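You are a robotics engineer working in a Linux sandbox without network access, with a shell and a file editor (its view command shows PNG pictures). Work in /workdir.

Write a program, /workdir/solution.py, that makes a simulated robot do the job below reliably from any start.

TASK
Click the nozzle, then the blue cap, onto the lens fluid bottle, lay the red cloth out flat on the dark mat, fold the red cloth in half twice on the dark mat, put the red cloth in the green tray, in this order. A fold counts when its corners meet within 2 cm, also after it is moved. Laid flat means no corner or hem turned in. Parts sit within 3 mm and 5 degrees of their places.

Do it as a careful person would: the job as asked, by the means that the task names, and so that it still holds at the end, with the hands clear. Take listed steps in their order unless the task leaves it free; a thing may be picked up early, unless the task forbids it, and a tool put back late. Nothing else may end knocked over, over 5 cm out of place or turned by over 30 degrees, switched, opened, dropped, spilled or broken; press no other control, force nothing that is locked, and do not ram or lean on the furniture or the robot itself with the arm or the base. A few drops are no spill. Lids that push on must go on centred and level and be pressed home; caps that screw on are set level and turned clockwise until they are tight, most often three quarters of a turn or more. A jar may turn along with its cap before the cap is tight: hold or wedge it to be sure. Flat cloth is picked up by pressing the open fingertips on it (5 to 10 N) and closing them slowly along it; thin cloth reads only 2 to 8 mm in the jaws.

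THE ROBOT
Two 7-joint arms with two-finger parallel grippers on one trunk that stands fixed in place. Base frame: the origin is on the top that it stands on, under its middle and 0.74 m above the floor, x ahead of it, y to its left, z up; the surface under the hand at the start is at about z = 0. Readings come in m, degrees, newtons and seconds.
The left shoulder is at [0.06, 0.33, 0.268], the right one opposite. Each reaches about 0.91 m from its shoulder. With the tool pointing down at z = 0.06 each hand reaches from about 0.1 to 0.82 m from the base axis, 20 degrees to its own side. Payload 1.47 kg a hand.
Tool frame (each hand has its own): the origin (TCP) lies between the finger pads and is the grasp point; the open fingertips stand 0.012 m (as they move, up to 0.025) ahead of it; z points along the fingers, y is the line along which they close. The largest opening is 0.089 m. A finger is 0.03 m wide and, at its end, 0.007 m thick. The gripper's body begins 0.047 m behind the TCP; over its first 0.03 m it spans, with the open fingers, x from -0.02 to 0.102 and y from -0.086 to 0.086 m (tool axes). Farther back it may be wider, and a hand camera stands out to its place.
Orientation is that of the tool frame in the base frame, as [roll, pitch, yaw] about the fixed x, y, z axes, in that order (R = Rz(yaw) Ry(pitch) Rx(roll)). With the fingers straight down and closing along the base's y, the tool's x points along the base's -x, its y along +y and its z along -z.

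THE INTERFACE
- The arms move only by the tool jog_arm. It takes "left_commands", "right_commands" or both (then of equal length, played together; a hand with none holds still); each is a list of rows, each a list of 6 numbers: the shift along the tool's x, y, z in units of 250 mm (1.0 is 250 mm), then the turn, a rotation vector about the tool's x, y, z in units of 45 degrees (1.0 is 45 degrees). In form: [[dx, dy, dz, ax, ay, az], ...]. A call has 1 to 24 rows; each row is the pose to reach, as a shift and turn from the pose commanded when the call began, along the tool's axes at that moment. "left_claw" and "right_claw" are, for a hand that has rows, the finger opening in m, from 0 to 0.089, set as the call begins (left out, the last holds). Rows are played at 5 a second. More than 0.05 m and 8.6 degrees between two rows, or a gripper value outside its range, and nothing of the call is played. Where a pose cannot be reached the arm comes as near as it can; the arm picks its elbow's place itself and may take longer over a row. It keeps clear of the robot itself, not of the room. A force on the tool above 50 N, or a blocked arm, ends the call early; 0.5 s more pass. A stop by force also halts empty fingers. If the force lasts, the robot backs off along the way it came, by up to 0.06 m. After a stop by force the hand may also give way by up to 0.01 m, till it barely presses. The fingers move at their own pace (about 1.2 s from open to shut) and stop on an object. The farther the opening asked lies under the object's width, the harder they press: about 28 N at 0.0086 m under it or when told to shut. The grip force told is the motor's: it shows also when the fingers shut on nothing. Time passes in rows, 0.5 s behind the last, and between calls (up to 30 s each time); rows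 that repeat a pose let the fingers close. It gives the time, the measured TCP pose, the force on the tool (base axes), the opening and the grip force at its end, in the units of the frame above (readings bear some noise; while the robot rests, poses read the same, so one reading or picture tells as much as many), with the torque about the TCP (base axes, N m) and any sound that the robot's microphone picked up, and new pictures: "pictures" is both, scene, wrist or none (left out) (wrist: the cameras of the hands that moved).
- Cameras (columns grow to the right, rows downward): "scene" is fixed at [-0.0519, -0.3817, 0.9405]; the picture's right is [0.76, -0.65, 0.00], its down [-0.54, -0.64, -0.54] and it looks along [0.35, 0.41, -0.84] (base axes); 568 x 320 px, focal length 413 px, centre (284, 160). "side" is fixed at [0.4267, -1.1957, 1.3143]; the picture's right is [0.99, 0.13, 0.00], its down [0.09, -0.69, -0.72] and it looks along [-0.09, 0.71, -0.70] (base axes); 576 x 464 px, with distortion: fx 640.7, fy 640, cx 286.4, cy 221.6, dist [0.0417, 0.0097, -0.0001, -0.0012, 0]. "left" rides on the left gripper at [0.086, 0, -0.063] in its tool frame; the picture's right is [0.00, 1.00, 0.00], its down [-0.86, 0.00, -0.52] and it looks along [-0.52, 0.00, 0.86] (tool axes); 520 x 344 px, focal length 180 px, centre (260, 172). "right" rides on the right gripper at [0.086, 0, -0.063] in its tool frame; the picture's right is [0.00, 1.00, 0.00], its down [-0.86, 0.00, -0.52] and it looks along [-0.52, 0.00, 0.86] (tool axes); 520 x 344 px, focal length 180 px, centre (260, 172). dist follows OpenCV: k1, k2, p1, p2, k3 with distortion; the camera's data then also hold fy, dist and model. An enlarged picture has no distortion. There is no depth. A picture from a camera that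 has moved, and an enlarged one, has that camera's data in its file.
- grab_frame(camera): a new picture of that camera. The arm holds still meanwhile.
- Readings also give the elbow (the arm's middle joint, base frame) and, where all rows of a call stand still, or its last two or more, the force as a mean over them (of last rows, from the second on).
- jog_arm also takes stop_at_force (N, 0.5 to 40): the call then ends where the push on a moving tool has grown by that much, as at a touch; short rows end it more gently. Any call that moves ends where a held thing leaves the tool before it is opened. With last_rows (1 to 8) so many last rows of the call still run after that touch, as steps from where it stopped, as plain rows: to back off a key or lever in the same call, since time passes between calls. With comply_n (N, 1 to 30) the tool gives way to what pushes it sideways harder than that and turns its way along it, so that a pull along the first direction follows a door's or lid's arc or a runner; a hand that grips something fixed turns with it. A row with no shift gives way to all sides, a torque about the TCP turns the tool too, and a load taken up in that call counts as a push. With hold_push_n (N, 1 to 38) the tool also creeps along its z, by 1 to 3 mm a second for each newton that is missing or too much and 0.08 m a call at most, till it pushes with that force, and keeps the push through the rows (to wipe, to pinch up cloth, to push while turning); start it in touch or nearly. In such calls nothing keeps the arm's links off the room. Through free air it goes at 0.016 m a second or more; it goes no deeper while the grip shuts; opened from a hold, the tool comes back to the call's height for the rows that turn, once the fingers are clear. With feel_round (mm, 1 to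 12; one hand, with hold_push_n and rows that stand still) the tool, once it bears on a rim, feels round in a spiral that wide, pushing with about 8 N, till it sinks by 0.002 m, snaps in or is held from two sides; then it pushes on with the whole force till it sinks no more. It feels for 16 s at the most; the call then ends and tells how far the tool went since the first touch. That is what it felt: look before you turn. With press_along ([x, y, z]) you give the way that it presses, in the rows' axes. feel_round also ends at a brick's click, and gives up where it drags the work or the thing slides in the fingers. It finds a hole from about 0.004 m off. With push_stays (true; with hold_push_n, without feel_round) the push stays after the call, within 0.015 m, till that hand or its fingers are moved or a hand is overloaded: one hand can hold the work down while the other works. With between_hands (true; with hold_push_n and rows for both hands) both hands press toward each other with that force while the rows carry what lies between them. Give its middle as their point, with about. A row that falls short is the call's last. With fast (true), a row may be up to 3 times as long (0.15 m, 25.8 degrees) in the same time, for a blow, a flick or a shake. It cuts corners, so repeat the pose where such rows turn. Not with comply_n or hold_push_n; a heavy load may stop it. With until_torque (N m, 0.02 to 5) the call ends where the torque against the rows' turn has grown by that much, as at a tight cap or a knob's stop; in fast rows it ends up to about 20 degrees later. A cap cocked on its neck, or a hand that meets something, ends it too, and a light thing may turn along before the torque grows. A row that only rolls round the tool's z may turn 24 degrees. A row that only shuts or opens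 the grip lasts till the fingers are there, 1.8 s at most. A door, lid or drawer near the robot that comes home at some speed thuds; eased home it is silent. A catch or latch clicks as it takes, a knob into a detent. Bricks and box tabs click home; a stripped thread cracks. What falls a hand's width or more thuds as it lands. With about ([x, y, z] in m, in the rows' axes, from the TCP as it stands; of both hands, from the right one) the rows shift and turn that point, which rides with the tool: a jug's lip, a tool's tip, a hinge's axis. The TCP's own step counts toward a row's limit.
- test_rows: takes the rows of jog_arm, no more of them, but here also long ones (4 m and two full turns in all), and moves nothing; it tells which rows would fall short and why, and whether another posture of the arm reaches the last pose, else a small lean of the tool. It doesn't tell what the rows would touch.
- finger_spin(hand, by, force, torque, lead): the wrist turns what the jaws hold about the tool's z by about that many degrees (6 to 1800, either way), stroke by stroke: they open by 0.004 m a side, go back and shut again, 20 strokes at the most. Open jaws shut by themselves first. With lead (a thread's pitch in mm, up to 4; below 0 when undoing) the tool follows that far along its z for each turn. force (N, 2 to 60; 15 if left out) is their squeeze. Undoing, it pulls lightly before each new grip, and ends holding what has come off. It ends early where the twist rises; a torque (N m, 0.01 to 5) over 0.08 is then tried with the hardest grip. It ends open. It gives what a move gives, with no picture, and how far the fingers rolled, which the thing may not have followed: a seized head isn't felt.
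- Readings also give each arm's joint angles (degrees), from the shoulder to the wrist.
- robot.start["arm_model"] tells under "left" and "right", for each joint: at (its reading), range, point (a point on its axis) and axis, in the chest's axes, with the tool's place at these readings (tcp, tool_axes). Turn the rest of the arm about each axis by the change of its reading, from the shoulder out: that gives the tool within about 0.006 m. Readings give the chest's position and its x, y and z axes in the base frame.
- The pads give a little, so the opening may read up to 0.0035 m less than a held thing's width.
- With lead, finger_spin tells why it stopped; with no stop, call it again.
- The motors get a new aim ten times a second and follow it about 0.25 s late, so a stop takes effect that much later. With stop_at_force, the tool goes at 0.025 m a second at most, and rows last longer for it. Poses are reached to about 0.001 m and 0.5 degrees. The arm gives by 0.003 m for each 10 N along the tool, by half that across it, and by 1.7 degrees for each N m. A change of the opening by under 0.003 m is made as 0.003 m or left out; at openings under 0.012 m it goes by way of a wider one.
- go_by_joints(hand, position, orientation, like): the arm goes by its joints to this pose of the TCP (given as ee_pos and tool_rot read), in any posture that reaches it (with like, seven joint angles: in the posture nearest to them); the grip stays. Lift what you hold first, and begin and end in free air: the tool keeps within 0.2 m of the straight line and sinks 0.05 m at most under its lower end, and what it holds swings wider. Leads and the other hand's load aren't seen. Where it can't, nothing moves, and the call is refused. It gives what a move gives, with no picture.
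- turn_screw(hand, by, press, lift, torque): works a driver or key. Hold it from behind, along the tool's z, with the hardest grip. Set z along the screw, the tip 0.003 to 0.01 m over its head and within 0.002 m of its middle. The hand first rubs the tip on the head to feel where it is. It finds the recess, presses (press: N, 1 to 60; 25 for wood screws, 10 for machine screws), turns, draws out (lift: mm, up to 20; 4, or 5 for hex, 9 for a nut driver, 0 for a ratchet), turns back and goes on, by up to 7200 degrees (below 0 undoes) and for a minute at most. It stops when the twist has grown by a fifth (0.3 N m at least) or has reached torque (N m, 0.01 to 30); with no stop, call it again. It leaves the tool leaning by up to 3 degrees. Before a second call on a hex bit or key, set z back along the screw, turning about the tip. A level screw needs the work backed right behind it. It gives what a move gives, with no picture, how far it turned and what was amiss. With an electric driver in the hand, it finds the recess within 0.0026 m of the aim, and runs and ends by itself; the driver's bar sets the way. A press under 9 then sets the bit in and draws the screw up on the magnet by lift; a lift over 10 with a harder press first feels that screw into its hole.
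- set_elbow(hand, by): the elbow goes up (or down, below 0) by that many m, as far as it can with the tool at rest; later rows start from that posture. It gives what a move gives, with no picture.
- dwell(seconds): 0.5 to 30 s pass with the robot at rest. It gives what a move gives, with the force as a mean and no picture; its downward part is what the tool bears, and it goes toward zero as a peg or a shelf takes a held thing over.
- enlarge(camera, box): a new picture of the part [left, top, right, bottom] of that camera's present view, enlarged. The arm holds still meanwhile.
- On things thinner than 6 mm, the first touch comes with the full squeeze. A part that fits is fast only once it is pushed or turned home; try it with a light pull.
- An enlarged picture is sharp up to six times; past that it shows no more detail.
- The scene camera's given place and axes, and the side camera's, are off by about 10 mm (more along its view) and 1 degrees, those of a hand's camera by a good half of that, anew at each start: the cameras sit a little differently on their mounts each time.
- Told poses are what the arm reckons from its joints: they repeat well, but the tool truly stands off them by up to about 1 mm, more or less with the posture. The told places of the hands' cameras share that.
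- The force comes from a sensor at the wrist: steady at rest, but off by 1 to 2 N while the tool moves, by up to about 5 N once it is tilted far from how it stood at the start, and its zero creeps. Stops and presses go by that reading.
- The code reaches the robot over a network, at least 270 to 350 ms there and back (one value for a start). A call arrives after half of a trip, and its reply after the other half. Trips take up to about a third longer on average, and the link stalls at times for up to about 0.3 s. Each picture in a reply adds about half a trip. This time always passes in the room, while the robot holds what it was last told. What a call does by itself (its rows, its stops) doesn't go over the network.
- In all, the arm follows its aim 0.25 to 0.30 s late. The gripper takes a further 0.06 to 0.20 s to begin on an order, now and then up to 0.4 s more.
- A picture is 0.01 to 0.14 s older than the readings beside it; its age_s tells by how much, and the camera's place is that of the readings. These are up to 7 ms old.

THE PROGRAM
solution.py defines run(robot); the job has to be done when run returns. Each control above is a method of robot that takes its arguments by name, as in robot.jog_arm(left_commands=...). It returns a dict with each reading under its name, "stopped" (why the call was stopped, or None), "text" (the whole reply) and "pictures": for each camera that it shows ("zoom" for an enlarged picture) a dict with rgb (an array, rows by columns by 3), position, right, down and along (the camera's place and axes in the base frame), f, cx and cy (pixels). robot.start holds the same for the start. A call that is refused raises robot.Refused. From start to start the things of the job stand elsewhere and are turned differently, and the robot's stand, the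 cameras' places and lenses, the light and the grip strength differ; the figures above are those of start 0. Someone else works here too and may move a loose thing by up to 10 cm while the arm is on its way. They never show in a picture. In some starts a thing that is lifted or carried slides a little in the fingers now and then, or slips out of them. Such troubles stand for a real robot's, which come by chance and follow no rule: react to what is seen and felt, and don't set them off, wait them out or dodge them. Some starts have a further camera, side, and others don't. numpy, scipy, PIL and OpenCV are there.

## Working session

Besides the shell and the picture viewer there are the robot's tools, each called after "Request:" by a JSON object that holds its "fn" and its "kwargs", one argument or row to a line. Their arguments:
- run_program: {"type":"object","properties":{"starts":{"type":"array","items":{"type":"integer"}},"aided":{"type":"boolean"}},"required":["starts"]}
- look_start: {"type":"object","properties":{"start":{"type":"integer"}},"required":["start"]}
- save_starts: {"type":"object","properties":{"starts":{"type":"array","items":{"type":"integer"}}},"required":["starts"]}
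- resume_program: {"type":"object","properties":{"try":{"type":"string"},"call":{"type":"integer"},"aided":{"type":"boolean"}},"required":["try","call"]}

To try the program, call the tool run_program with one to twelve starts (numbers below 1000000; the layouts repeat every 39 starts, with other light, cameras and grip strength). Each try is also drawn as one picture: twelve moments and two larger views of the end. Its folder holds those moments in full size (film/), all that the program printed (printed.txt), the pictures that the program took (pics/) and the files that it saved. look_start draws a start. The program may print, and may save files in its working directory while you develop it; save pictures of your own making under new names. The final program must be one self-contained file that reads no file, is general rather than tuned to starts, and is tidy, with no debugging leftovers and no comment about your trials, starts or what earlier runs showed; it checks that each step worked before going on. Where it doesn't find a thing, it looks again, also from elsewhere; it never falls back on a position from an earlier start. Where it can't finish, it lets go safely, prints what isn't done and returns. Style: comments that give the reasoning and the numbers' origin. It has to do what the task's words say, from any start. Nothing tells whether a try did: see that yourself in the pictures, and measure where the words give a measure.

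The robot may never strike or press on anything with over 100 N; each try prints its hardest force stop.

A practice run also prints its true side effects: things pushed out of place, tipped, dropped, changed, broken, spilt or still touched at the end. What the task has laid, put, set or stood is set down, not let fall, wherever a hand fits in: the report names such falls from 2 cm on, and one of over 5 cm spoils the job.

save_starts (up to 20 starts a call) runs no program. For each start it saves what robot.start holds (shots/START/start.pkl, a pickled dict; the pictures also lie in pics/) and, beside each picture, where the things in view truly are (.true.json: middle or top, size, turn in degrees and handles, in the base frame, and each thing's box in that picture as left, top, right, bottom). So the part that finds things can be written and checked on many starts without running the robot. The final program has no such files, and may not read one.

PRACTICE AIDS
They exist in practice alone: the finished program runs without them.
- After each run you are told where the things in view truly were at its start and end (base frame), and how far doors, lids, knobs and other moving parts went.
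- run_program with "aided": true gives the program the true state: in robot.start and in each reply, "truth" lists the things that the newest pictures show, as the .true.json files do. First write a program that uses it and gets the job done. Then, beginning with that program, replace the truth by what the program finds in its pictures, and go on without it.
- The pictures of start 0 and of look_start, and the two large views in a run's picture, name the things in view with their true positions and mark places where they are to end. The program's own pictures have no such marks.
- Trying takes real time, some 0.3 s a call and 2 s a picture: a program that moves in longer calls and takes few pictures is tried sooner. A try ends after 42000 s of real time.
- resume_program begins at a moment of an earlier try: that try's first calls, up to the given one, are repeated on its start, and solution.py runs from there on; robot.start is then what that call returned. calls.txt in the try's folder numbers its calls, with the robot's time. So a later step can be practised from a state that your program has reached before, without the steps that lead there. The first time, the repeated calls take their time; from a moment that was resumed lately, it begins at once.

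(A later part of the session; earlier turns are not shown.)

```bash
cd /workdir && cat dev/flatten.py
```

```text
def grips_at(shape, tip, toward):
    """Places to pinch a tip, each with the azimuth of the ridge that the jaws will raise; the best first."""
    arms = sorted(tip.arms, key=lambda arm: -arm @ toward)
    if 72 < tip.angle < 108 and (tip.chance > 0.3 or shape.layered):
        # A square corner is taken just inside one hem, best with the ridge along the line that will be
        # pulled taut; a tab stays under the outer finger, which later draws the ridge out again.
        # So near the hems the jaws would take all layers of a folded cloth; farther in they take the top one.
        inset = 0.016 * shape.layered
        grips = [(tip.xy + along * (0.013 + inset) + across * (0.031 + inset), azimuth(-along))
                 for along, across in (arms, arms[::-1])]
        grips = [grip for grip in grips if shape.depth(grip[0]) > 0.007]
        if grips:
            return grips
    # Otherwise go in toward the bulk of the cloth nearby: a crease made close to a corner stays as a dog-ear.
    cloth = shape.plan.place(np.argwhere(shape.mask)[::5, ::-1])
    inward = unit(cloth[np.linalg.norm(cloth - tip.xy, axis=1) < 0.06].mean(axis=0) - tip.xy)
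    if tip.angle > 140:
        return [(tip.xy + inward * (0.031 + 0.016 * shape.layered), azimuth(inward) + 90 + turn) for turn in (0, 30, -30)]
    return [(tip.xy + inward * (0.045 + 0.016 * shape.layered), azimuth(-inward) + turn) for turn in (0, 35, -35)]


def pair_worth(shape, a, b):
    """How well two tips promise to open the cloth. Best are the two ends of one hem."""
    length, worth = dist(a.xy, b.xy), 0.0
    for tip, other in ((a, b), (b, a)):
        aside = np.degrees(np.arccos(np.clip(max(arm @ unit(other.xy - tip.xy) for arm in tip.arms), -1, 1)))
        worth += tip.chance * np.interp(aside, (12, 35), (2.0, 1.0))
    # Tips farther apart than a hem is long would fold the cloth to a triangle.
    return worth + np.interp(length, (0.15, 0.27, 0.305, 0.33), (0.0, 1.0, 1.0, -0.5 if shape.area < 0.4 * SIDE ** 2 else -2.5))


def hem_pairs(shape, corner):
    """(worth, corner, point) for points part of the way along a corner's two hems.

    Hung from such a pair, the cloth lets the corner's other hem fall straight, which brings out the next corner.
    """
    for way, length in itertools.product((1, -1), (0.17, 0.2, 0.145)):
        along = shape.follow(corner, way)
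        beyond = along[np.linalg.norm(shape.line[along] - corner.xy, axis=1) > length]
        if len(beyond):
            point = Tip(shape, beyond[0])
            point.angle, point.chance = 180, 0.0
            point.k = "h"  #DEV
            # Of a heap, hardly any other tip is what it seems.
            yield 2 * corner.chance + 8 * min(shape.straight_run(corner, way), 0.15) - 3 * abs(length - 0.17) \
                + (0.7 if shape.area < 0.4 * SIDE ** 2 else -0.4), corner, point


class Flattener(ClothWork):
    """Lays the cloth out flat on the mat."""

    ROUNDS = 60

    def __init__(self, bench):
        super().__init__(bench)
        self.random = np.random.default_rng(0)
        self.last_held, self.missed, self.areas, self.chanciness = [], [], [], 0.0
        self.swept, self.pulls, self.slides, self.turned = [], 0, [], False
        # The flat cloth is to lie as far right as tray and bottle allow, for the right arm's reach.
        mat = self.room.mat
        for y in np.arange(max(mat.middle[1] - 0.06, 0.10), mat.middle[1] + 0.08, 0.01):
            sheet = Rectangle((0.41, y), 0, (SIDE + 0.08, SIDE))
            hem = np.linspace(*sheet.corners()[2:], 9)
            if self.room.tray.outside(hem).min() > 0.04 and sheet.outside(self.room.things["bottle"]) > 0.07:
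                break
        self.place = sheet.middle

    def lay_flat(self, loose):
        """Spread the cloth by its best corners until it lies open, then sweep out what is left.

        After a fold that failed, `loose` tells where the cloth's own corners lie.
        """
        self.swept, self.pulls, self.slides, self.turned = [], 0, [], False
        self.last_held, self.missed, self.areas, self.chanciness = [], [], [], 0.0
        for count in range(self.ROUNDS):
            shape = self.view(tag="flat")
            try:
                if count == 0 and loose and shape.area < 0.6 * SIDE ** 2:
                    self.unfold(shape, loose)
                elif not self.improve(shape, 0.0001 * max(count - 15, 0)):
                    return shape
            except Setback as setback:
                print("Trying again:", setback)
        raise Failed("the cloth would not lie flat")

    def unfold(self, shape, loose):
        """Lift a strip by the top layer at its two loose corners, or a packet at its one."""
        shape.layered = True
        for tip in shape.tips:
            tip.chance = np.exp(-min(dist(tip.xy, xy) for xy in loose) / 0.06)
        if len(loose) == 2:
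            self.hang_anew(shape, False, False)
        else:
            self.fetch(shape)

    def improve(self, shape, slack):
        """Do the one thing that the cloth needs most. False if it lies flat already.

        Creases add up with handling and shorten the cloth, so its measures may fall short by some slack.
        """
        on_mat = self.room.mat.outside(shape.line).max() < 0 < self.room.tray.outside(shape.line).min() - 0.005
        # Turned over, the cloth has the strip that was held lying on its top, and is that much shorter.
        area, side = (0.66, 0.18) if self.turned else (0.8, 0.22)
        lies_open = shape.area > area * SIDE ** 2 and shape.sides.min() > side and shape.missing.max() < 0.05
        if lies_open and not on_mat and self.slide(shape, self.place - shape.middle):
            return True
        if on_mat and lies_open:
            faults = self.faults(shape)
            LOG("FAULTS", [(round(1000 * f[0]), f[1], f[2]) for f in faults if f[0] > 0.008])  #DEV
            if self.sweep_worst(shape, faults):
                return True
            # Creases shorten a lane a little, but a turned hem costs 5 % of the area and a turned corner 10 mm.
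            if max(faults)[0] < 0.015 and shape.missing.max() < 0.012:
                self.pulls += 1
                if self.pulls <= 3 and self.square_up(shape):
                    return True
                if shape.diagonals.min() > DIAGONAL - 0.01 - slack and shape.area > (SIDE - 0.0007 - slack) ** 2 \
                        and shape.hems.min() > SIDE - 0.01 - slack and shape.missing.max() < 0.0095 + slack / 2:
                    return False
        # What sweeping leaves is folded under. A large flap falls open when the cloth hangs; a
        # small one has set, and has to come to the top.
        area = shape.area / SIDE ** 2
        stuck = any(area < before + 0.03 for before in self.areas[-1:])
        self.areas.append(area)
        if area < 0.6 and len(self.areas) > 2 and max(self.areas[-2:]) < max(self.areas[:-2]) + 0.03:
            # Twice in vain: the hands keep taking several layers at once. Hung from one layer, the others drop.
            shape.layered, self.areas = True, []
            self.fetch(shape)
        else:
            has_set = on_mat and lies_open and len(self.swept) > 0 and (stuck or shape.missing.max() < 0.025)
            self.hang_anew(shape, stuck, has_set and not self.turned)
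        return True

    def hang_anew(self, shape, stuck, turn_over):
        """Spread the cloth by two tips, or if no two can be had, fetch it by one."""
        plans = self.plan_spread(shape, stuck, turn_over, self.last_held)
        self.swept, self.pulls, self.slides, self.turned = [], 0, [], turn_over
        self.last_held = []
        for poses, path, way in itertools.islice(plans, 3):
            if self.feasible(poses, path):
                return self.spread(poses, path, way)
        self.fetch(shape)

    def slide(self, shape, by):
        """Drag the open cloth along the mat, pressing on its leading corner. False if that can't be done."""
        if len(self.slides) >= 2 or any(by @ before < 0 for before in self.slides):
            return False
        corner = max(shape.corners, key=lambda corner: corner @ by)
        xy, options = corner + unit(shape.middle - corner) * 0.045, []
        for hand, turn in itertools.product(HANDS, range(0, 360, 45)):
            poses = [by_fingertips(hand, place, arm_azimuth(hand, xy) + turn) for place in (xy, xy + by)]
            room = min(self.grip_room({hand: pose}) for pose in poses)
            room = min(room, self.room.margin({**self.bench.parking, **above({hand: poses[0]})}))
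            options.append((min(room, 0.015) - strain({hand: poses[0]}), room, hand, *poses))
        _, room, hand, first, last = max(options, key=lambda option: option[0])
        LOG("SLIDE room %.3f" % room, hand, xy, by)  #DEV
        if room < 0:
            return False
        self.slides.append(by)
        mark(self, [xy, xy + by], "slide")  #DEV
        self.hover({hand: first})
        self.set_on({hand: first}, 0.012)
        self.bench.stay([hand], 2, hold_push_n=4)
        self.bench.shift([hand], by, speed=0.05, rest=1, hold_push_n=4)
        self.withdraw([hand])
        self.room.things["cloth"] = shape.middle + by
        self.swept = [(xy + by, way, shortfall) for xy, way, shortfall in self.swept]
        return True

    def feasible(self, poses, path):
        """Bring the hands over their grips, and ask the robot whether it could go on from there."""
        try:
            self.hover(poses)
        except Setback:
            return False
        return self.bench.can_go({hand: [poses[hand]] + steps for hand, steps in by_hand(path).items()})

    def fetch(self, shape):
        """Lift the cloth by one tip, so that it unfolds by its weight, and draw it out on the mat."""
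        options = []
        for tip in shape.tips:
            worth = tip.chance + 0.2 * self.random.random()
            for xy, ridge in grips_at(shape, tip, tip.arms[0])[:2]:
                for hand in HANDS:
                    for yaw in (ridge, ridge + 180):
                        pose = astride(hand, xy, yaw)
                        # In the end the cloth trails behind the hand as it lay, with the same face up.
                        last = pose.yaw + wrap(azimuth(-self.DRAW[hand]) - azimuth(tip.inward))
                        twist = abs(last - arm_azimuth(hand, self.place))
                        if self.grip_room({hand: pose}) > 0:
                            cost = np.linalg.norm(pose.lean) / 30 + max(twist - 100, 0) / 200 + arm_radius(hand, xy)
                            options.append((worth - cost - 30 * strain({hand: pose}), hand, pose, last))
        if not options:
            raise Failed("the cloth shows no tip to take it by")
        _, hand, pose, last = max(options, key=lambda option: option[0])
        mark(self, [pose.xy], "fetch " + hand[0]); LOG("FETCH", hand)  #DEV
        self.hover({hand: pose})
        if self.pinch({hand: pose}):
            self.draw_out(hand, last)
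        else:
            self.withdraw([hand])

    DRAW = {"left": heading(80), "right": heading(-80)}     # each hand draws toward its own side

    def draw_out(self, hand, yaw):
        """Carry the cloth, hanging from one hand, to the other side of the mat and draw it back across."""
        bench, way = self.bench, self.DRAW[hand]
        held = bench.aim[hand].but(lean=(0, 0))
        yaw = np.clip(yaw, *(arm_azimuth(hand, self.place) + np.array([-125, 125])))
        middle = self.room.mat.middle
        ends = [Pose(self.place + way * 0.15 + (-0.05, 0.03 + aside), 0.03, yaw) for aside in np.arange(0, 0.08, 0.01)]
        end = max(ends, key=lambda end: min(self.room.margin({hand: within_reach(hand, end.but(xy=end.xy + way * 0.02))}), 0.008)).xy
        start = end - way * 0.335
        start[1] = np.clip(start[1], middle[1] - 0.13, bench.parking["left"].xy[1] - 0.22)
        # Hanging by a corner the cloth is 0.41 m long; from 0.54 m it clears the bottle.
        high = [held.but(z=0.25), held.but(z=0.54), Pose((held.xy + start) / 2, 0.54, (held.yaw + yaw) / 2),
                Pose(start, 0.48, yaw)]
        self.carry([{hand: pose} for pose in high], rest=5)
        low = [Pose(start + way * 0.01, 0.40, yaw)] + [Pose(end + way * run, z, yaw) for run, z in ((-0.025, 0.07), (0.005, 0.045), (0, 0.03))]
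        self.carry([{hand: pose} for pose in low], speed=0.15)
        self.unpinch([hand], way)
        self.room.things["cloth"] = self.place

    def plan_spread(self, shape, stuck, turn_over, last_held):
        """Grips on pairs of tips that the two hands can take, with the way to carry them; the most promising first."""
        offers = [(pair_worth(shape, a, b), a, b) for a, b in itertools.combinations(shape.tips, 2)]
        offers += [pair for tip in shape.tips if tip.chance > 0.4 and not turn_over for pair in hem_pairs(shape, tip)]
        pairs = []
        for worth, a, b in offers:
            # The same two tips again would only bring the same result.
            again = sum(min(dist(xy, a.xy), dist(xy, b.xy)) < 0.07 for xy in last_held) == 2
            missed = sum(min(dist(xy, a.xy), dist(xy, b.xy)) < 0.05 for xy in self.missed)
            # Tips on the robot's side would have the cloth drawn toward it, where the arms are cramped.
            cramped = shape.area > 0.5 * SIDE ** 2 and unit(shape.middle - (a.xy + b.xy) / 2)[0] > 0.4 and not turn_over
            if dist(a.xy, b.xy) > 0.12 and worth > 0:
                doubts = 2.0 * (again and stuck) + missed + 0.7 * cramped
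                pairs.append((worth + self.chanciness * self.random.random() - doubts, a, b))
        self.chanciness = min(self.chanciness + 0.1, 0.5)
        for _, a, b in sorted(pairs, key=lambda pair: -pair[0])[:12]:
            ways = [*self.ways_to_hang(shape, a, b, turn_over), *self.ways_to_hang(shape, b, a, turn_over)]
            if ways:
                LOG("PAIR", a.k, b.k, round(dist(a.xy, b.xy), 2), "worth %.2f" % _, "over", turn_over)  #DEV
                yield max(ways, key=lambda option: option[0])[1:]

    def stances(self, shape, hand, tip, toward):
        """(cost, pose) for the ways in which a hand can stand on a tip."""
        for rank, (xy, ridge) in enumerate(grips_at(shape, tip, toward)):
            for flip, lean in itertools.product((0, 180), (0, 12)):
                # Hands that stand close have to lean away from each other.
                pose = astride(hand, xy, ridge + flip, heading(ridge) * lean * np.sign(heading(ridge) @ toward))
                if self.grip_room({hand: pose}) > 0.002:
                    yield rank / 200 + flip / 90000 + np.linalg.norm(pose.lean) / 1500, pose

    def ways_to_hang(self, shape, left, right, turn_over):
        """Workable ways (score, grips, path, direction of the lay) for these tips in these hands."""
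        line = unit(left.xy - right.xy)
        if abs(wrap(90 - azimuth(line))) > 115:
            return
        stances = itertools.product(self.stances(shape, "left", left, -line), self.stances(shape, "right", right, line))
        grips = ((a + b, dict(zip(HANDS, poses))) for (a, b), poses in
                 sorted((tuple(zip(*pair)) for pair in stances), key=lambda pair: sum(pair[0])))
        for cost, poses in itertools.islice((grip for grip in grips if self.grip_room(grip[1]) > 0.002), 6):
            # Drawn on the way that it already trails, the cloth keeps the same face up.
            middle, turn = midpoint(poses), wrap(90 - bearing(poses))
            way = 1 if ((middle - shape.middle) @ heading(-turn) > -0.02) != turn_over else -1
            if turn_over and way < 0:
                continue
            hang = np.array([0.225 if way > 0 else self.room.mat.middle[0] + 0.18, self.place[1]])
            # Off the mat the cloth goes up first, to pass over the bottle.
            shares = np.linspace(0, 1, 7) ** (1 if self.room.mat.outside(shape.middle) < 0 else 2.2)
            path = [carried(upright(poses), middle + (hang - middle) * t, z, turn * t)
                    for t, z in zip(shares, (0.14, 0.25, 0.36, 0.38, 0.38, 0.38, 0.38))]
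            # Near the end of its range a wrist stops turning along, and the cloth twists instead.
            twist = 0.0
            for step, share in zip(path, shares):
                for hand, limits in (("left", (-150, 140)), ("right", (-105, 190))):
                    free, middle_yaw = step[hand].yaw, arm_azimuth(hand, step[hand].xy)
                    yaw = free + (np.clip(free, *limits) - free) * min(1, 3 * share)
                    step[hand].yaw = np.clip(yaw, middle_yaw - 163, middle_yaw + 163)
                    twist = max(twist, abs(step[hand].yaw - free))
            steps = [poses] + [eased(step) for step in path]
            halfway = [{hand: a[hand].toward(b[hand], 0.5) for hand in HANDS} for a, b in zip(steps, steps[1:])]
            room = min(self.path_room(path), *(self.room.margin(step) + 0.005 for step in halfway))
            if room > 0.002:
                room = min(room, 0.01) + min(self.path_room(self.lay_path(path[-1], way, self.place[1])[-1:]), 0) / 2
                yield room + way / 300 - (abs(turn) + 10 * twist) / 30000 - cost, poses, path, way

    @staticmethod
    def lay_path(poses, way, y):
        """Steps that draw the hanging cloth down; the last is where the hands end after letting go.

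        It hangs 0.25 m long, and drawing it 0.035 m farther than that pulls it straight. The hands
        land moving a little backward, so that the tab beyond the jaws is not tucked under.
        """
        return [carried(upright(poses), np.array([midpoint(poses)[0] + way * run, y]), z)
                for run, z in ((0.01, 0.29), (0.225, 0.08), (0.285, 0.045), (0.282, 0.03), (0.305, 0.03))]

    def pull_taut(self):
        """Part the hands until the cloth between them pulls with 2 N, then ease off."""
        bench = self.bench
        poses = dict(bench.aim)
        middle, z = midpoint(poses), poses["left"].z
        # Grips on opposite corners are 0.35 m apart; a pull along that line would skew the weave.
        bench.move(carried(poses, middle, z, wider=0.34 - width(poses)), speed=0.025, stop_at_force=2)
        return carried(poses, middle, z, wider=width(bench.aim) - 0.005 - width(poses))

    def spread(self, poses, path, way):
        """Hang the cloth from two tips, pull them apart and draw it down flat across the mat."""
        bench = self.bench
        mark(self, [p.xy for p in poses.values()], "way %d" % way); LOG("WAY", way)  #DEV
        held = self.pinch(poses)
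        self.missed = [] if len(held) == 2 else self.missed + [poses[hand].xy for hand in HANDS if hand not in held]
        if len(held) < 2:
            return self.unpinch(HANDS)
        self.carry(path)
        taut = self.pull_taut()
        held = self.holding(HANDS)
        LOG("TAUT %.3f" % width(taut), held)  #DEV
        if len(held) < 2:
            for hand in HANDS:
                if hand not in held:
                    bench.park(hand)
            for hand in held:
                self.draw_out(hand, bench.aim[hand].yaw)
            return
        bench.move(taut, rest=5)
        lays = [self.lay_path(taut, way, self.place[1] + aside) for aside in np.arange(0, 0.09, 0.01)]
        lay = max(lays, key=lambda lay: min(self.path_room(lay[1:]), 0.008))
        # The arms cut corners, so they rest before they turn back.
        self.carry(lay[:3], speed=0.15, rest=1)
        self.carry(lay[3:4], speed=0.06)
        self.last_held = [pose.xy for pose in lay[-1].values()]
        self.unpinch(HANDS, (way, 0))
        self.room.things["cloth"] = midpoint(lay[-1]) - (way * 0.13, 0)

    def faults(self, shape):
        """(shortfall, side, share) for the lanes along both hems and the middle, toward each side."""
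        return [(SIDE - np.ptp(shape.span(*shape.lane(side, share))), side, share)
                for side in range(4) for share in (0.02, 0.5, 0.98)]

    def sweep_worst(self, shape, faults):
        """Sweep along the lane that falls shortest, unless that has proved of no use. True if anything was done."""
        options, swept = [], self.swept
        for shortfall, side, share in faults:
            start, end = shape.lane(side, share)
            # The fault lies at the end where the outline falls back, or else where the shading is uneven.
            cut = dist(start, end) - shape.span(start, end)[1]
            start, end = shape.lane(side, np.clip(share, 0.06, 0.94))
            way = unit(end - start)
            rough = shape.roughness(end - way * 0.08, end - way * 0.006)
            in_vain = [was for xy, along, was in swept if was < shortfall + 0.004
                       and dist(xy, end) < 0.06 and (along @ way > 0.7 or shortfall > 0.014)]
            if shortfall > 0.008 and not in_vain and sum(was < shortfall + 0.004 for _, _, was in swept[-2:]) < 2:
                # Turning over leaves the strip that was held lying back on the far side.
                options.append((shortfall + 2 * cut + rough / 50 + 0.02 * self.turned * way[0], shortfall, start, end))
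        if not options or len(swept) >= 8:
            return False
        options.sort(key=lambda option: -option[0])
        for rank, (_, shortfall, start, end) in enumerate(options):
            way, length = unit(end - start), dist(start, end)
            # The finger starts behind the free edge of anything that is folded back, as far as the
            # 0.125 m between the hands allow, and runs out past the hem.
            pin = np.clip(length - 0.2, 0.022, 0.045)
            begin = max(length - shortfall - 0.035, pin + 0.125)
            if self.sweep(*(start + way * run for run in (pin, begin, min(SIDE + 0.012, length + 0.07))), shape.middle):
                swept.append((end, way, shortfall))
                return True
            # Where the hands have no room for the worst fault, the cloth is moved.
            if rank == 0 and shortfall > 0.012 and self.slide(shape, 0.04 * unit(self.place + (0, 0.03) - end)):
                return True
        return False

    def sweep(self, pin, start, end, middle):
        """Hold the cloth down with one hand and slide the other's fingertips over it. False if they can't."""
        bench, way, options = self.bench, unit(end - start), []
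        inward = left_of(way) * np.sign(left_of(way) @ (middle - pin))
        for hand, (inset, back) in itertools.product(HANDS, ((0.0, 0), (0.0, 14), (0.03, 14))):
            # The hand that holds may lean back toward its shoulder, out of the other arm's way.
            held = heading(arm_azimuth(OTHER[hand], pin)) * back
            for lean, side, turn in np.ndindex(3, 2, 4):
                poses = {hand: by_fingertips(hand, start, azimuth(way) + 90 + 180 * side, way * 12 * lean),
                         OTHER[hand]: by_fingertips(OTHER[hand], pin + inward * inset, azimuth(way) + 90 * turn, held)}
                last = within_reach(hand, poses[hand].but(xy=poses[hand].xy + end - start))
                room = min(self.grip_room(poses), self.grip_room({**poses, hand: last}))
                options.append((min(room, 0.015) - strain(poses) - inset / 3 - (room < 0), room, hand, poses, last))
        _, room, hand, poses, last = max(options, key=lambda option: option[0])
        LOG("SWEEP room %.3f" % room, hand, start, end)  #DEV
        if room < 0:
            return False
        mark(self, [start, end], "sweep")  #DEV
        self.hover(poses)
        self.set_on(poses, 0.012)
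        bench.stay([OTHER[hand]], 3, hold_push_n=8)
        bench.stay([hand], 2, hold_push_n=3)
        bench.move({hand: last.but(z=bench.aim[hand].z)}, speed=0.04, rest=1, hold_push_n=3)
        self.withdraw(HANDS)
        return True

    def square_up(self, shape):
        """Pull the shorter diagonal out: a woven cloth keeps a skew, which would part the folded corners."""
        diagonals = shape.diagonals
        LOG("SKEW", diagonals)  #DEV
        if np.ptp(diagonals) < 0.007 and diagonals.min() > DIAGONAL - 0.008:
            return False
        ends = shape.corners[int(np.argmin(diagonals))::2]
        for a, b in (ends, ends[::-1]):
            way = unit(b - a)
            if self.sweep(a + way * 0.04, b - way * 0.04, b + way * (np.ptp(diagonals) / 2 + 0.006 - 0.04), shape.middle):
                return True
        return False
```

```bash
cd /workdir && cat dev/fold.py && cat dev/clothsee.py
```

```text
class Folder(ClothWork):
    """Folds the flat cloth twice and takes it to the tray.

    Each fold pinches the middle line at both ends and lifts it: the halves then hang face to face,
    corner on corner, and are drawn down onto the mat together.
    """

    def __init__(self, bench):
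        super().__init__(bench)
        self.loose = []     # where the cloth's own corners lie while it is folded

    def fold_path(self, poses, ridge, end, thickness, tilt):
        """Two-hand poses that lift a pinched ridge, turn it to an azimuth and lay it down at `end`.

        Where the layers bend out of the jaws, the upper ones take the shorter way and so stick out
        behind. The fingers are therefore tipped back at the end, which lessens that bend.
        """
        way, turn, middle = heading(ridge - 90), wrap(ridge - bearing(poses)), midpoint(poses)
        hang = [carried(poses, middle + (end - way * 0.235 - middle) * t, 0.20, turn * t) for t in np.linspace(0, 1, 4)]
        # The fingertips' distance before the ridge's last place, their height and their share of the tilt.
        lay = ((0.235, 0.165, 0), (0.225, 0.135, 0), (0.16, 0.115, 0), (0.065, thickness + 0.03, 1), (0.022, thickness + 0.003, 1))
        lay = lay_variant(thickness)  #DEV
        lay = [{hand: tipped(pose, -way * tilt * share, height) for hand, pose in carried(poses, end - way * before, 0, turn).items()}
               for before, height, share in lay]
        # Going on a little with the jaws ajar, the rear finger brushes the ridge down.
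        return hang, lay, {hand: pose.but(xy=pose.xy + way * 0.033, z=pose.z + 0.004) for hand, pose in lay[-1].items()}

    def lay_fold(self, poses, ridge, end, thickness, tilt):
        bench, way = self.bench, heading(ridge - 90)
        hang, lay, brush = self.fold_path(poses, ridge, end, thickness, tilt)
        hang = trial_lays(self, poses, ridge, end, thickness, tilt, hang)  #DEV
        self.carry(hang + lay[:1], speed=0.1, turn=25, rest=3)
        offsets(self, "hung", way)  #DEV
        self.carry(lay[1:], speed=0.12, turn=30, rest=1)
        offsets(self, "laid", way)  #DEV
        bench.stay(HANDS, 2, claw=0.022)
        bench.move(by_hand([brush, carried(brush, midpoint(brush), 0.09)]), speed=0.08)
        bench.move(above(carried(hang[-1], midpoint(brush) - way * 0.04, CLEAR)))
        offsets(self, "released", way)  #DEV
        self.room.things["cloth"] = end - way * SIDE / 4
        return way

    def strip_places(self):
        """Ridge azimuths and places for the first fold that keep the strip on the mat and free, best first."""
        mat, places = self.room.mat, []
        # The strip is left aslant, so that for the second fold the hands stand side by side.
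        for ridge in (105, 115, 125, 133):
            for middle in mat.middle + np.mgrid[-0.04:0.09:0.02, -0.09:0.08:0.02].reshape(2, -1).T:
                strip = Rectangle(middle, ridge, (SIDE, SIDE / 2))
                rim = np.linspace(strip.corners(), np.roll(strip.corners(), 1, axis=0), 6)
                if mat.outside(rim).max() < -0.015 and self.room.tray.outside(rim).min() > 0.025 \
                        and strip.outside(self.room.things["bottle"]) > 0.06:
                    places.append((dist(middle, (0.41, 0.14)) + abs(ridge - 125) / 300, ridge, middle))
        return [(ridge, middle + heading(ridge - 90) * SIDE / 4) for _, ridge, middle in sorted(places, key=lambda p: p[0])]

    def plan_strip(self, shape, tilt):
        """Grips, ridge azimuth and place for the first fold, or None."""
        grips = []
        for side in range(4):
            start, end = shape.lane(side, 0.5)
            across = unit(end - start)
            first, last = shape.span(start, end)
            ends = [start + across * run for run in (last - 0.015, first + 0.015)]
            for flips in ((0, 180), (180, 180), (0, 0), (180, 0)):
                poses = {hand: astride(hand, xy, azimuth(across) + flip) for hand, xy, flip in zip(HANDS, ends, flips)}
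                if abs(wrap(azimuth(across) - 115)) < 70 and self.grip_room(poses) > 0.002:
                    grips.append(poses)
        for ridge, end in self.strip_places():
            for poses in sorted(grips, key=lambda poses: abs(wrap(bearing(poses) - ridge))):
                hang, lay, brush = self.fold_path(poses, ridge, end, 0.006, tilt)
                if all(self.path_room([step]) > 0.001 for step in (brush, lay[0], lay[2], hang[0])):
                    return poses, ridge, end
        return None

    def fold_once(self, shape):
        """Fold the flat cloth to a strip; returns the direction of its closed edge, or None."""
        for tilt in (35, 20, 0):
            plan = self.plan_strip(shape, tilt)
            if plan is not None:
                break
        else:
            return None
        poses, ridge, end = plan
        LOG("FOLD1", ridge, end, round(bearing(poses)), "tilt", tilt); sort_corners(self, shape, poses)  #DEV
        mark(self, [p.xy for p in poses.values()], "fold1")  #DEV
        self.hover(poses)
        self.set_on(poses, RIDGE)
        self.raise_ridge(poses, 7, 3)
        self.shut(HANDS)
        if not self.ridges():
            return None
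        self.carry([carried(poses, midpoint(poses), 0.10)], speed=0.1, rest=1)
        offsets(self, "tent", heading(bearing(poses) - 90))  #DEV
        return self.lay_fold(carried(poses, midpoint(poses), 0.10, wider=0.003), ridge, end, 0.006, tilt)

    def raise_ridge(self, poses, push, steps):
        """Hands that stand on the cloth press and close on it. One that gets nothing tries again, more firmly."""
        bench = self.bench
        for more in (0, 5, 10):
            if more:
                bench.shift(poses, up=0.015)
                self.set_on(poses, RIDGE + 0.002)
            bench.stay(poses, 3, hold_push_n=push + more)
            self.draw_in(poses, push + more, steps)
            bench.stay(poses, claw=0.0)
            LOG("RAISE", more, [(h, bench.opening(h)) for h in poses])  #DEV
            poses = {hand: pose for hand, pose in poses.items() if hand not in self.holding(poses)}
            if not poses:
                break

    def ridges(self, least=0.0008):
        """Whether both hands hold a ridge, the right one at least so thick. If not, they let go.

        From 6 mm on, a piece of cloth is wedged flat across the jaws.
        """
        if 0.0008 <= self.bench.opening("left") < 0.006 and least <= self.bench.opening("right") < 0.006:
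            return True
        self.unpinch(HANDS, over=0.006, opening=0.045)
        return False

    def plan_packet(self, poses, tilt):
        """Ridge azimuth and place for the second fold, so that the packet faces a free way to the tray."""
        mat, tray, options = self.room.mat, self.room.tray, []
        for ridge in range(-10, 50, 5):
            way = heading(ridge - 90)
            for middle in mat.middle + np.mgrid[-0.10:0.14:0.03, -0.15:0.12:0.03].reshape(2, -1).T:
                packet = Rectangle(middle, ridge, (SIDE / 2, SIDE / 2))
                end, course = middle + way * SIDE / 4, azimuth(tray.middle - middle)
                route = np.linspace(middle - way * 0.12, tray.middle, 12)
                if mat.outside(packet.corners()).max() > -0.015 or tray.outside(end) < 0.09 or mat.outside(route[0]) > 0:
                    continue
                near = np.linalg.norm(route - self.room.things["bottle"], axis=1).min()
                cost = abs(wrap(course - azimuth(way))) + 0.5 * abs(wrap(course - tray.yaw, 90)) \
                    + 40 * dist(middle, tray.middle) + 2000 * max(0, 0.14 - near) + 1.3 * max(0, 25 - ridge)
                options.append((cost, ridge, end))
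        for cost, ridge, end in sorted(options, key=lambda option: option[0]):
            hang, lay, brush = self.fold_path(poses, ridge, end, 0.012, tilt)
            if all(self.path_room([step]) > 0.002 for step in [brush] + lay[::-1] + hang):
                LOG("PACKET cost %.0f" % cost, ridge, end, "turn %.0f" % wrap(azimuth(tray.middle - end) - ridge + 90), "tilt", tilt)  #DEV
                return ridge, end, 0.012, tilt
        return None

    def strip_line(self, shape, closed, share=0.5):
        """The middles of the strip's open and closed edge."""
        start, end = shape.lane(self.closed_side(shape, closed), share)
        return [start + unit(end - start) * run for run in shape.span(start, end)]

    def strip_grips(self, shape, closed):
        """(room, grips) across the strip's middle: the left hand at its closed edge, the right at its open one."""
        hem, edge = self.strip_line(shape, closed)
        across, options = unit(edge - hem), []
        for lean, flip in np.ndindex(6, 2):
            # The hands stand only 0.14 m apart, so the left one leans away.
            poses = {"left": astride("left", edge - across * 0.015, azimuth(across), -across * (2 + 4 * lean)),
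                     "right": astride("right", hem + across * 0.013, azimuth(across) + 180 * flip)}
            room = self.grip_room(poses)
            options.append((min(room, 0.008) - lean / 1000 + flip / 2000, room, poses))
        return max(options, key=lambda option: option[0])[1:]

    def fold_again(self, shape, closed, least):
        """Fold the strip to a packet; returns the direction of the new closed edge, or None if the grip was poor."""
        room, poses = self.strip_grips(shape, closed)
        plan = next(filter(None, (self.plan_packet(poses, tilt) for tilt in (40, 25, 15, 0))), None)
        LOG("FOLD2", "room %.3f" % room, "lean", [p.lean.round() for p in poses.values()], "ridge %.0f" % bearing(poses)); sort_corners(self, shape, poses)  #DEV
        if room < -0.003 or plan is None:
            raise Setback("the hands have no room at the strip")
        mark(self, [p.xy for p in poses.values()], "fold2")  #DEV
        self.hover(poses)
        self.set_on(poses, RIDGE)
        self.raise_ridge(poses, 7, 3)
        self.shut(HANDS)
        if not self.ridges(least):
            return None
        self.carry([carried(poses, midpoint(poses), 0.085)], speed=0.08, rest=1)
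        offsets(self, "tent", heading(bearing(poses) - 90))  #DEV
        return self.lay_fold(poses, *plan)

    def view_strip(self, closed):
        shape = self.view(tag="strip")
        self.loose = list(np.roll(shape.corners, -self.closed_side(shape, closed), axis=0)[2:])
        return shape

    def view_packet(self, front):
        shape = self.view(tag="packet")
        # The hems that the right hand held lie on the packet's right side, as it faces forward.
        self.loose = [min(shape.corners, key=lambda corner: corner @ (front + left_of(front)))]
        return shape

    def fold_twice(self, shape):
        """Fold the flat cloth to a packet; returns its shape and the direction of its closed edge."""
        self.loose = []
        closed = self.fold_once(shape)
        if closed is None:
            raise Setback("the first fold could not be picked up")
        for count in range(12):
            shape = self.view_strip(closed)
            result(self, shape, "strip" if count == 0 else "again")  #DEV
            if count == 0 and shape.is_strip(): probe_data(self, shape, (-25, 22, 34, 80))  #DEV
            if not shape.is_strip(0.004 if count else 0.0):
                raise Setback("the first fold is askew")
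            # Often the jaws squeeze the inner layer out of the ridge at the open edge. Both layers
            # read 3.4 mm or more; with less the ridge is let down again and pinched anew.
            front = self.fold_again(shape, closed, 0.0034 if count < 9 else 0.0024)
            if front is not None:
                return self.view_packet(front), front
        raise Setback("the jaws would not take both layers of the strip")

    @staticmethod
    def closed_side(shape, front):
        return max(range(4), key=lambda side: unit(np.diff(shape.lane(side, 0.5), axis=0)[0]) @ front)

    def tray_path(self, grip, front, length, tilt):
        """Poses that draw a packet, held at its front and so long behind the grip, low over the tray's rim."""
        tray, way = self.room.tray, unit(self.room.tray.middle - grip.xy)
        turn, path = wrap(azimuth(way) - azimuth(front)), []
        for xy in np.linspace(grip.xy, tray.middle + way * (length / 2 - 0.018), 16)[1:]:
            # Lower than 0.08 m the packet snags on the rim and takes the light tray along.
            run, coming = dist(xy, grip.xy), (xy - tray.middle) @ way < 0
            z = min(0.05 + run * 0.6, np.interp(tray.outside(xy), (-0.1, -0.04), (0.05, 0.10)) if coming else 0.05)
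            pose = Pose(xy, z, grip.yaw + turn * (1 - np.exp(-run / 0.1)))
            path.append(self.room.off_wall("right", tipped(pose, -way * tilt * min(run / 0.15, 1), z - FINGERTIP)))
        return path[:-1] + [path[-1].but(z=path[-1].z - 0.005)], way

    def to_tray(self, shape, front, depth=0.02):
        """Take the packet by the middle of its closed edge and draw it into the tray; returns that way, or None."""
        bench, hand = self.bench, "right"
        back, edge = shape.lane(self.closed_side(shape, front), 0.5)
        front = unit(edge - back)
        first, last = shape.span(back, edge)
        opening, options = 0.03, []
        for turn, tilt in itertools.product((90, -90), (35, 20, 0)):
            # One finger stands off the cloth and scoops the edge up against the other, which stays where it is.
            pose = astride(hand, back + front * (last - depth + opening / 2), azimuth(front) + turn, -front * 10)
            shut = pose.but(xy=pose.xy - front * (opening - 0.0055) / 2)
            path, way = self.tray_path(shut, front, (shut.xy - back) @ front - first, tilt)
            room = min(self.room.margin({hand: step}) for step in [pose] + path)
            options.append((min(room, 0.003) + room / 100 + tilt / 20000, room, pose, shut, path, way, tilt))
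        _, room, pose, shut, path, way, tilt = max(options, key=lambda option: option[0])
        mark(self, [pose.xy], "carry"); LOG("CARRY room %.3f" % room, "tilt", tilt, "lean", path[-1].lean)  #DEV
        if room < -0.005:
            return None
        offsets(self, "c0", front)  #DEV
        self.hover({hand: pose})
        self.set_on({hand: pose}, opening, 0.018)
        bench.stay([hand], 2, hold_push_n=4)
        for share in (0.5, 1.0):
            bench.move({hand: pose.toward(shut, share).but(z=bench.aim[hand].z)},
                       rest=1, hold_push_n=4, claw=opening - share * (opening - 0.0055))
        if not self.shut([hand]):
            self.unpinch([hand])
            return None
        offsets(self, "c1", front)  #DEV
        self.carry([{hand: step} for step in path], speed=0.06, rest=1)
        offsets(self, "c2", way)  #DEV
        bench.stay([hand], 2, claw=0.022)
        clear = path[-1].but(xy=path[-1].xy + way * 0.02, z=path[-1].z + 0.002)
        bench.move({hand: [self.room.off_wall(hand, step) for step in (clear, clear.but(z=CLEAR, lean=(0, 0)))]}, speed=0.1)
        offsets(self, "c3", way)  #DEV
        self.room.things["cloth"] = path[-1].xy - way * 0.06
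        return way

    def stow(self, shape, front):
        """Put the packet in the tray; returns its shape there."""
        self.bench.find_tray()
        for depth in (0.02, 0.026, 0.032):
            way = self.to_tray(shape, front, depth)
            shape = self.view_packet(front if way is None else way)
            if way is not None:
                result(self, shape, "tray")  #DEV
                return shape
        raise Setback("the packet could not be picked up")

SIDE = 0.29     # the cloth is a square of this side
DIAGONAL = SIDE * np.sqrt(2)


class Tip:
    """A point where the cloth's outline turns outward sharply."""

    def __init__(self, shape, index):
        line, count = shape.line, len(shape.line)
        self.index = index
        fits = []
        for way in (1, -1):
            arm = line[(index + way * np.arange(3, 15)) % count]
            middle = arm.mean(axis=0)
            axis = np.linalg.svd(arm - middle)[2][0]
            fits.append((middle, axis * np.sign(axis @ (arm[-1] - arm[0]))))
        (p, a), (q, b) = fits
        self.arms = (a, b)
        self.angle = float(np.degrees(np.arccos(np.clip(a @ b, -1, 1))))
        self.inward = unit(a + b + 0.01 * left_of(a - b))
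        self.xy = line[index]
        apex = p + a * np.linalg.lstsq(np.c_[a, -b], q - p, rcond=None)[0][0]
        if dist(apex, self.xy) < 0.005:
            self.xy = apex
        # The odds of a true corner lying flat fall with the sheen and with the angle's distance from
        # a right one (a logistic fit on tips whose kind was known).
        odds = np.exp(-2.7 - min(abs(self.angle - 88), 40) / 19) / (self.sheen(shape) + 0.005)
        self.chance = odds / (1 + odds)

    def sheen(self, shape):
        """How pale the rim is near the tip: a fold shines where it turns down, a hem doesn't."""
        near = (self.index + np.arange(-14, 15)) % len(shape.line)
        inward = np.array([unit(left_of(shape.line[(k + 2) % len(shape.line)] - shape.line[k - 2])) for k in near])
        # Cuts across the outline, from 4 mm outside to 10 mm inside.
        rgb = shape.plan.sample(shape.line[near, None] + np.linspace(-0.004, 0.01, 15)[:, None] * inward[:, None]) + 1
        pale = rgb[..., 1:].mean(axis=-1)
        rim = pale[:, 3:10].max(axis=1) - np.maximum(pale[:, 0], pale[:, -3:].mean(axis=1))
        body = (pale / rgb[..., 0])[:, 7:]
        return np.maximum(rim, 0).mean() / np.median(rgb[:, -4:, 0]) + np.clip(body - np.percentile(body, 20), 0, 1).mean()


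class Shape:
    """The cloth as one picture shows it from above."""

    def __init__(self, plan, mask):
        self.plan, self.mask = plan, mask
        self.area = mask.sum() * plan.step ** 2
        self.middle = plan.place(np.argwhere(mask).mean(axis=0)[::-1])
        raw = ndimage.gaussian_filter1d(plan.place(outline(mask)), 1.2, axis=0, mode="wrap")
        if cv2.contourArea(raw.astype(np.float32), oriented=True) < 0:
            raw = raw[::-1]
        raw = np.vstack([raw, raw[:1]])
        run = np.r_[0, np.cumsum(np.linalg.norm(np.diff(raw, axis=0), axis=1))]
        # The outline runs counterclockwise with a point every 2 mm.
        self.line = np.stack([np.interp(np.arange(0, run[-1], 0.002), run, raw[:, k]) for k in (0, 1)], axis=1)
        ahead, behind = np.roll(self.line, -7, axis=0) - self.line, self.line - np.roll(self.line, 7, axis=0)
        turn = np.degrees(np.arctan2(behind[:, 0] * ahead[:, 1] - behind[:, 1] * ahead[:, 0],
                                     np.sum(behind * ahead, axis=1)))
        peaks = (turn > 35) & (turn == ndimage.maximum_filter1d(turn, 15, mode="wrap"))
        self.tips = [Tip(self, index) for index in np.flatnonzero(peaks)]
        self.whole = not (cv2.dilate(mask.astype(np.uint8), disc(4)) & ~plan.seen).any()
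        self.corners = self.fit_corners()
        self.sides = np.linalg.norm(np.roll(self.corners, -1, axis=0) - self.corners, axis=1)
        self.missing = np.array([-self.depth(corner) for corner in self.corners])
        outermost = self.line[np.argmax(self.line @ (self.corners - self.middle).T, axis=0)]
        self.diagonals = np.linalg.norm(outermost[:2] - outermost[2:], axis=1)
        self.hems = np.linalg.norm(np.roll(outermost, -1, axis=0) - outermost, axis=1)
        self.box = np.sort(Rectangle.around(self.line).size)
        # Whether the cloth lies folded: here only if it is, roughly, a strip.
        self.layered = 0.11 < self.box[0] < 0.19 and 0.25 < self.box[1] < 0.33 and self.area > 0.8 * self.box.prod()

    def fit_corners(self):
        """Counterclockwise corners of the four straight lines that follow the outline best."""
        box = Rectangle.around(self.line).corners()
        corners = box
        for _ in range(2):
            along = np.roll(corners, -1, axis=0) - corners
            length = np.maximum(np.linalg.norm(along, axis=1), 1e-6)
            offset = self.line[:, None] - corners
            share = np.sum(offset * along, axis=2) / length ** 2
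            away = np.abs(offset[..., 0] * along[:, 1] - offset[..., 1] * along[:, 0]) / length
            fits = []
            for side in range(4):
                points = self.line[(away.argmin(axis=1) == side) & (np.abs(share[:, side] - 0.5) < 0.4)]
                if len(points) < 10:
                    return box
                fits.append(cv2.fitLine((points * 1000).astype(np.float32), cv2.DIST_HUBER, 1.0, 0.01, 0.01)[:, 0])
            corners = np.array([(a[2:] + a[:2] * np.linalg.lstsq(np.c_[a[:2], -b[:2]], b[2:] - a[2:], rcond=None)[0][0])
                                for a, b in zip(np.roll(fits, 1, axis=0), fits)], float) / 1000
            if np.abs(corners - box).max() > 0.05:
                return box
        return corners

    def is_strip(self, slack=0.0):
        """Whether the cloth is folded once, neatly. Corners 2 cm apart make the strip 1 cm wider or longer."""
        return 0.143 < self.box[0] < 0.1545 + slack and 0.29 - 2 * slack < self.box[1] < 0.3065 + slack

    def is_packet(self):
        """Whether the cloth is folded twice, neatly. A layer that is 2 cm off sticks out or leaves a corner bare."""
        return 0.1465 < self.box[0] and self.box[1] < 0.157 and self.missing.max() < 0.0085

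    def follow(self, tip, way):
        """Indices of the outline's points from a tip on, counterclockwise (way 1) or clockwise (-1)."""
        return (tip.index + way * np.arange(150)) % len(self.line)

    def straight_run(self, tip, way):
        """How far from a tip the outline stays within 8 mm of a straight line."""
        points = self.line[self.follow(tip, way)] - tip.xy
        bent = (k for k in range(10, 150) if np.abs(points[:k] @ left_of(unit(points[k]))).max() > 0.008)
        return float(np.linalg.norm(points[next(bent, -1)]))

    def lane(self, side, share):
        """The ends of a line right across the cloth, from the opposite side to a place along this one."""
        a, b, c, d = np.roll(self.corners, -side, axis=0)
        return d + (c - d) * share, a + (b - a) * share

    def span(self, start, end):
        """How far from `start` toward `end` the cloth begins and ends, in a band 4 mm wide."""
        way, offsets = unit(end - start), self.line - start
        runs = (offsets @ way)[np.abs(offsets @ left_of(way)) < 0.002]
        return (runs.min(), runs.max()) if len(runs) else (0.0, 0.0)

    def roughness(self, start, end):
        """How much the cloth's shading varies along a line; ridges and loose hems raise it."""
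        light = np.log(self.plan.sample(np.linspace(start, end, 30)[None])[0, :, 0] + 5)
        return float(np.abs(np.diff(ndimage.gaussian_filter1d(light, 1))).sum())

    def depth(self, xy):
        """How far inside the outline a point lies (below 0: outside)."""
        return cv2.pointPolygonTest((self.line * 1000).astype(np.float32), tuple(np.asarray(xy) * 1000.0), True) / 1000


def find_cloth(picture, mat, around, reach, step=0.001, z=0.002):
    """The largest red patch near a place, or None. Other clothes lie left of the mat and don't count."""
    plan = Plan(picture, np.asarray(around) - reach, np.asarray(around) + reach, step, z)
    rgb = cv2.GaussianBlur(plan.rgb, (0, 0), 0.7)
    red = redness(rgb) * plan.seen
    patches = blobs(cv2.morphologyEx((red > 0.2).astype(np.uint8), cv2.MORPH_OPEN, disc(2)))
    core = next((patch for patch in itertools.islice(patches, 3)
                 if np.all(plan.place(np.argwhere(patch).mean(axis=0)[::-1]) < mat.middle + 0.28)), None)
    if core is None or core.sum() * step ** 2 < 0.004:
        return None
    mask = red > 0.5 * np.median(red[core])
    # Where the cloth slopes away from the camera it shines pale pink, while the table is yellowish.
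    r, g, b = np.moveaxis(rgb, -1, 0)
    pink = (r - g - np.abs(g - b) > 0.06 * r) & (g > 1.2 * np.median(g[core])) & plan.seen
    mask |= pink & (ndimage.distance_transform_edt(~mask) * step < 0.008)
    mask = cv2.morphologyEx(mask.astype(np.uint8), cv2.MORPH_CLOSE, disc(2))
    return Shape(plan, ndimage.binary_fill_holes(next(m for m in blobs(mask) if (m & core).any())))
```

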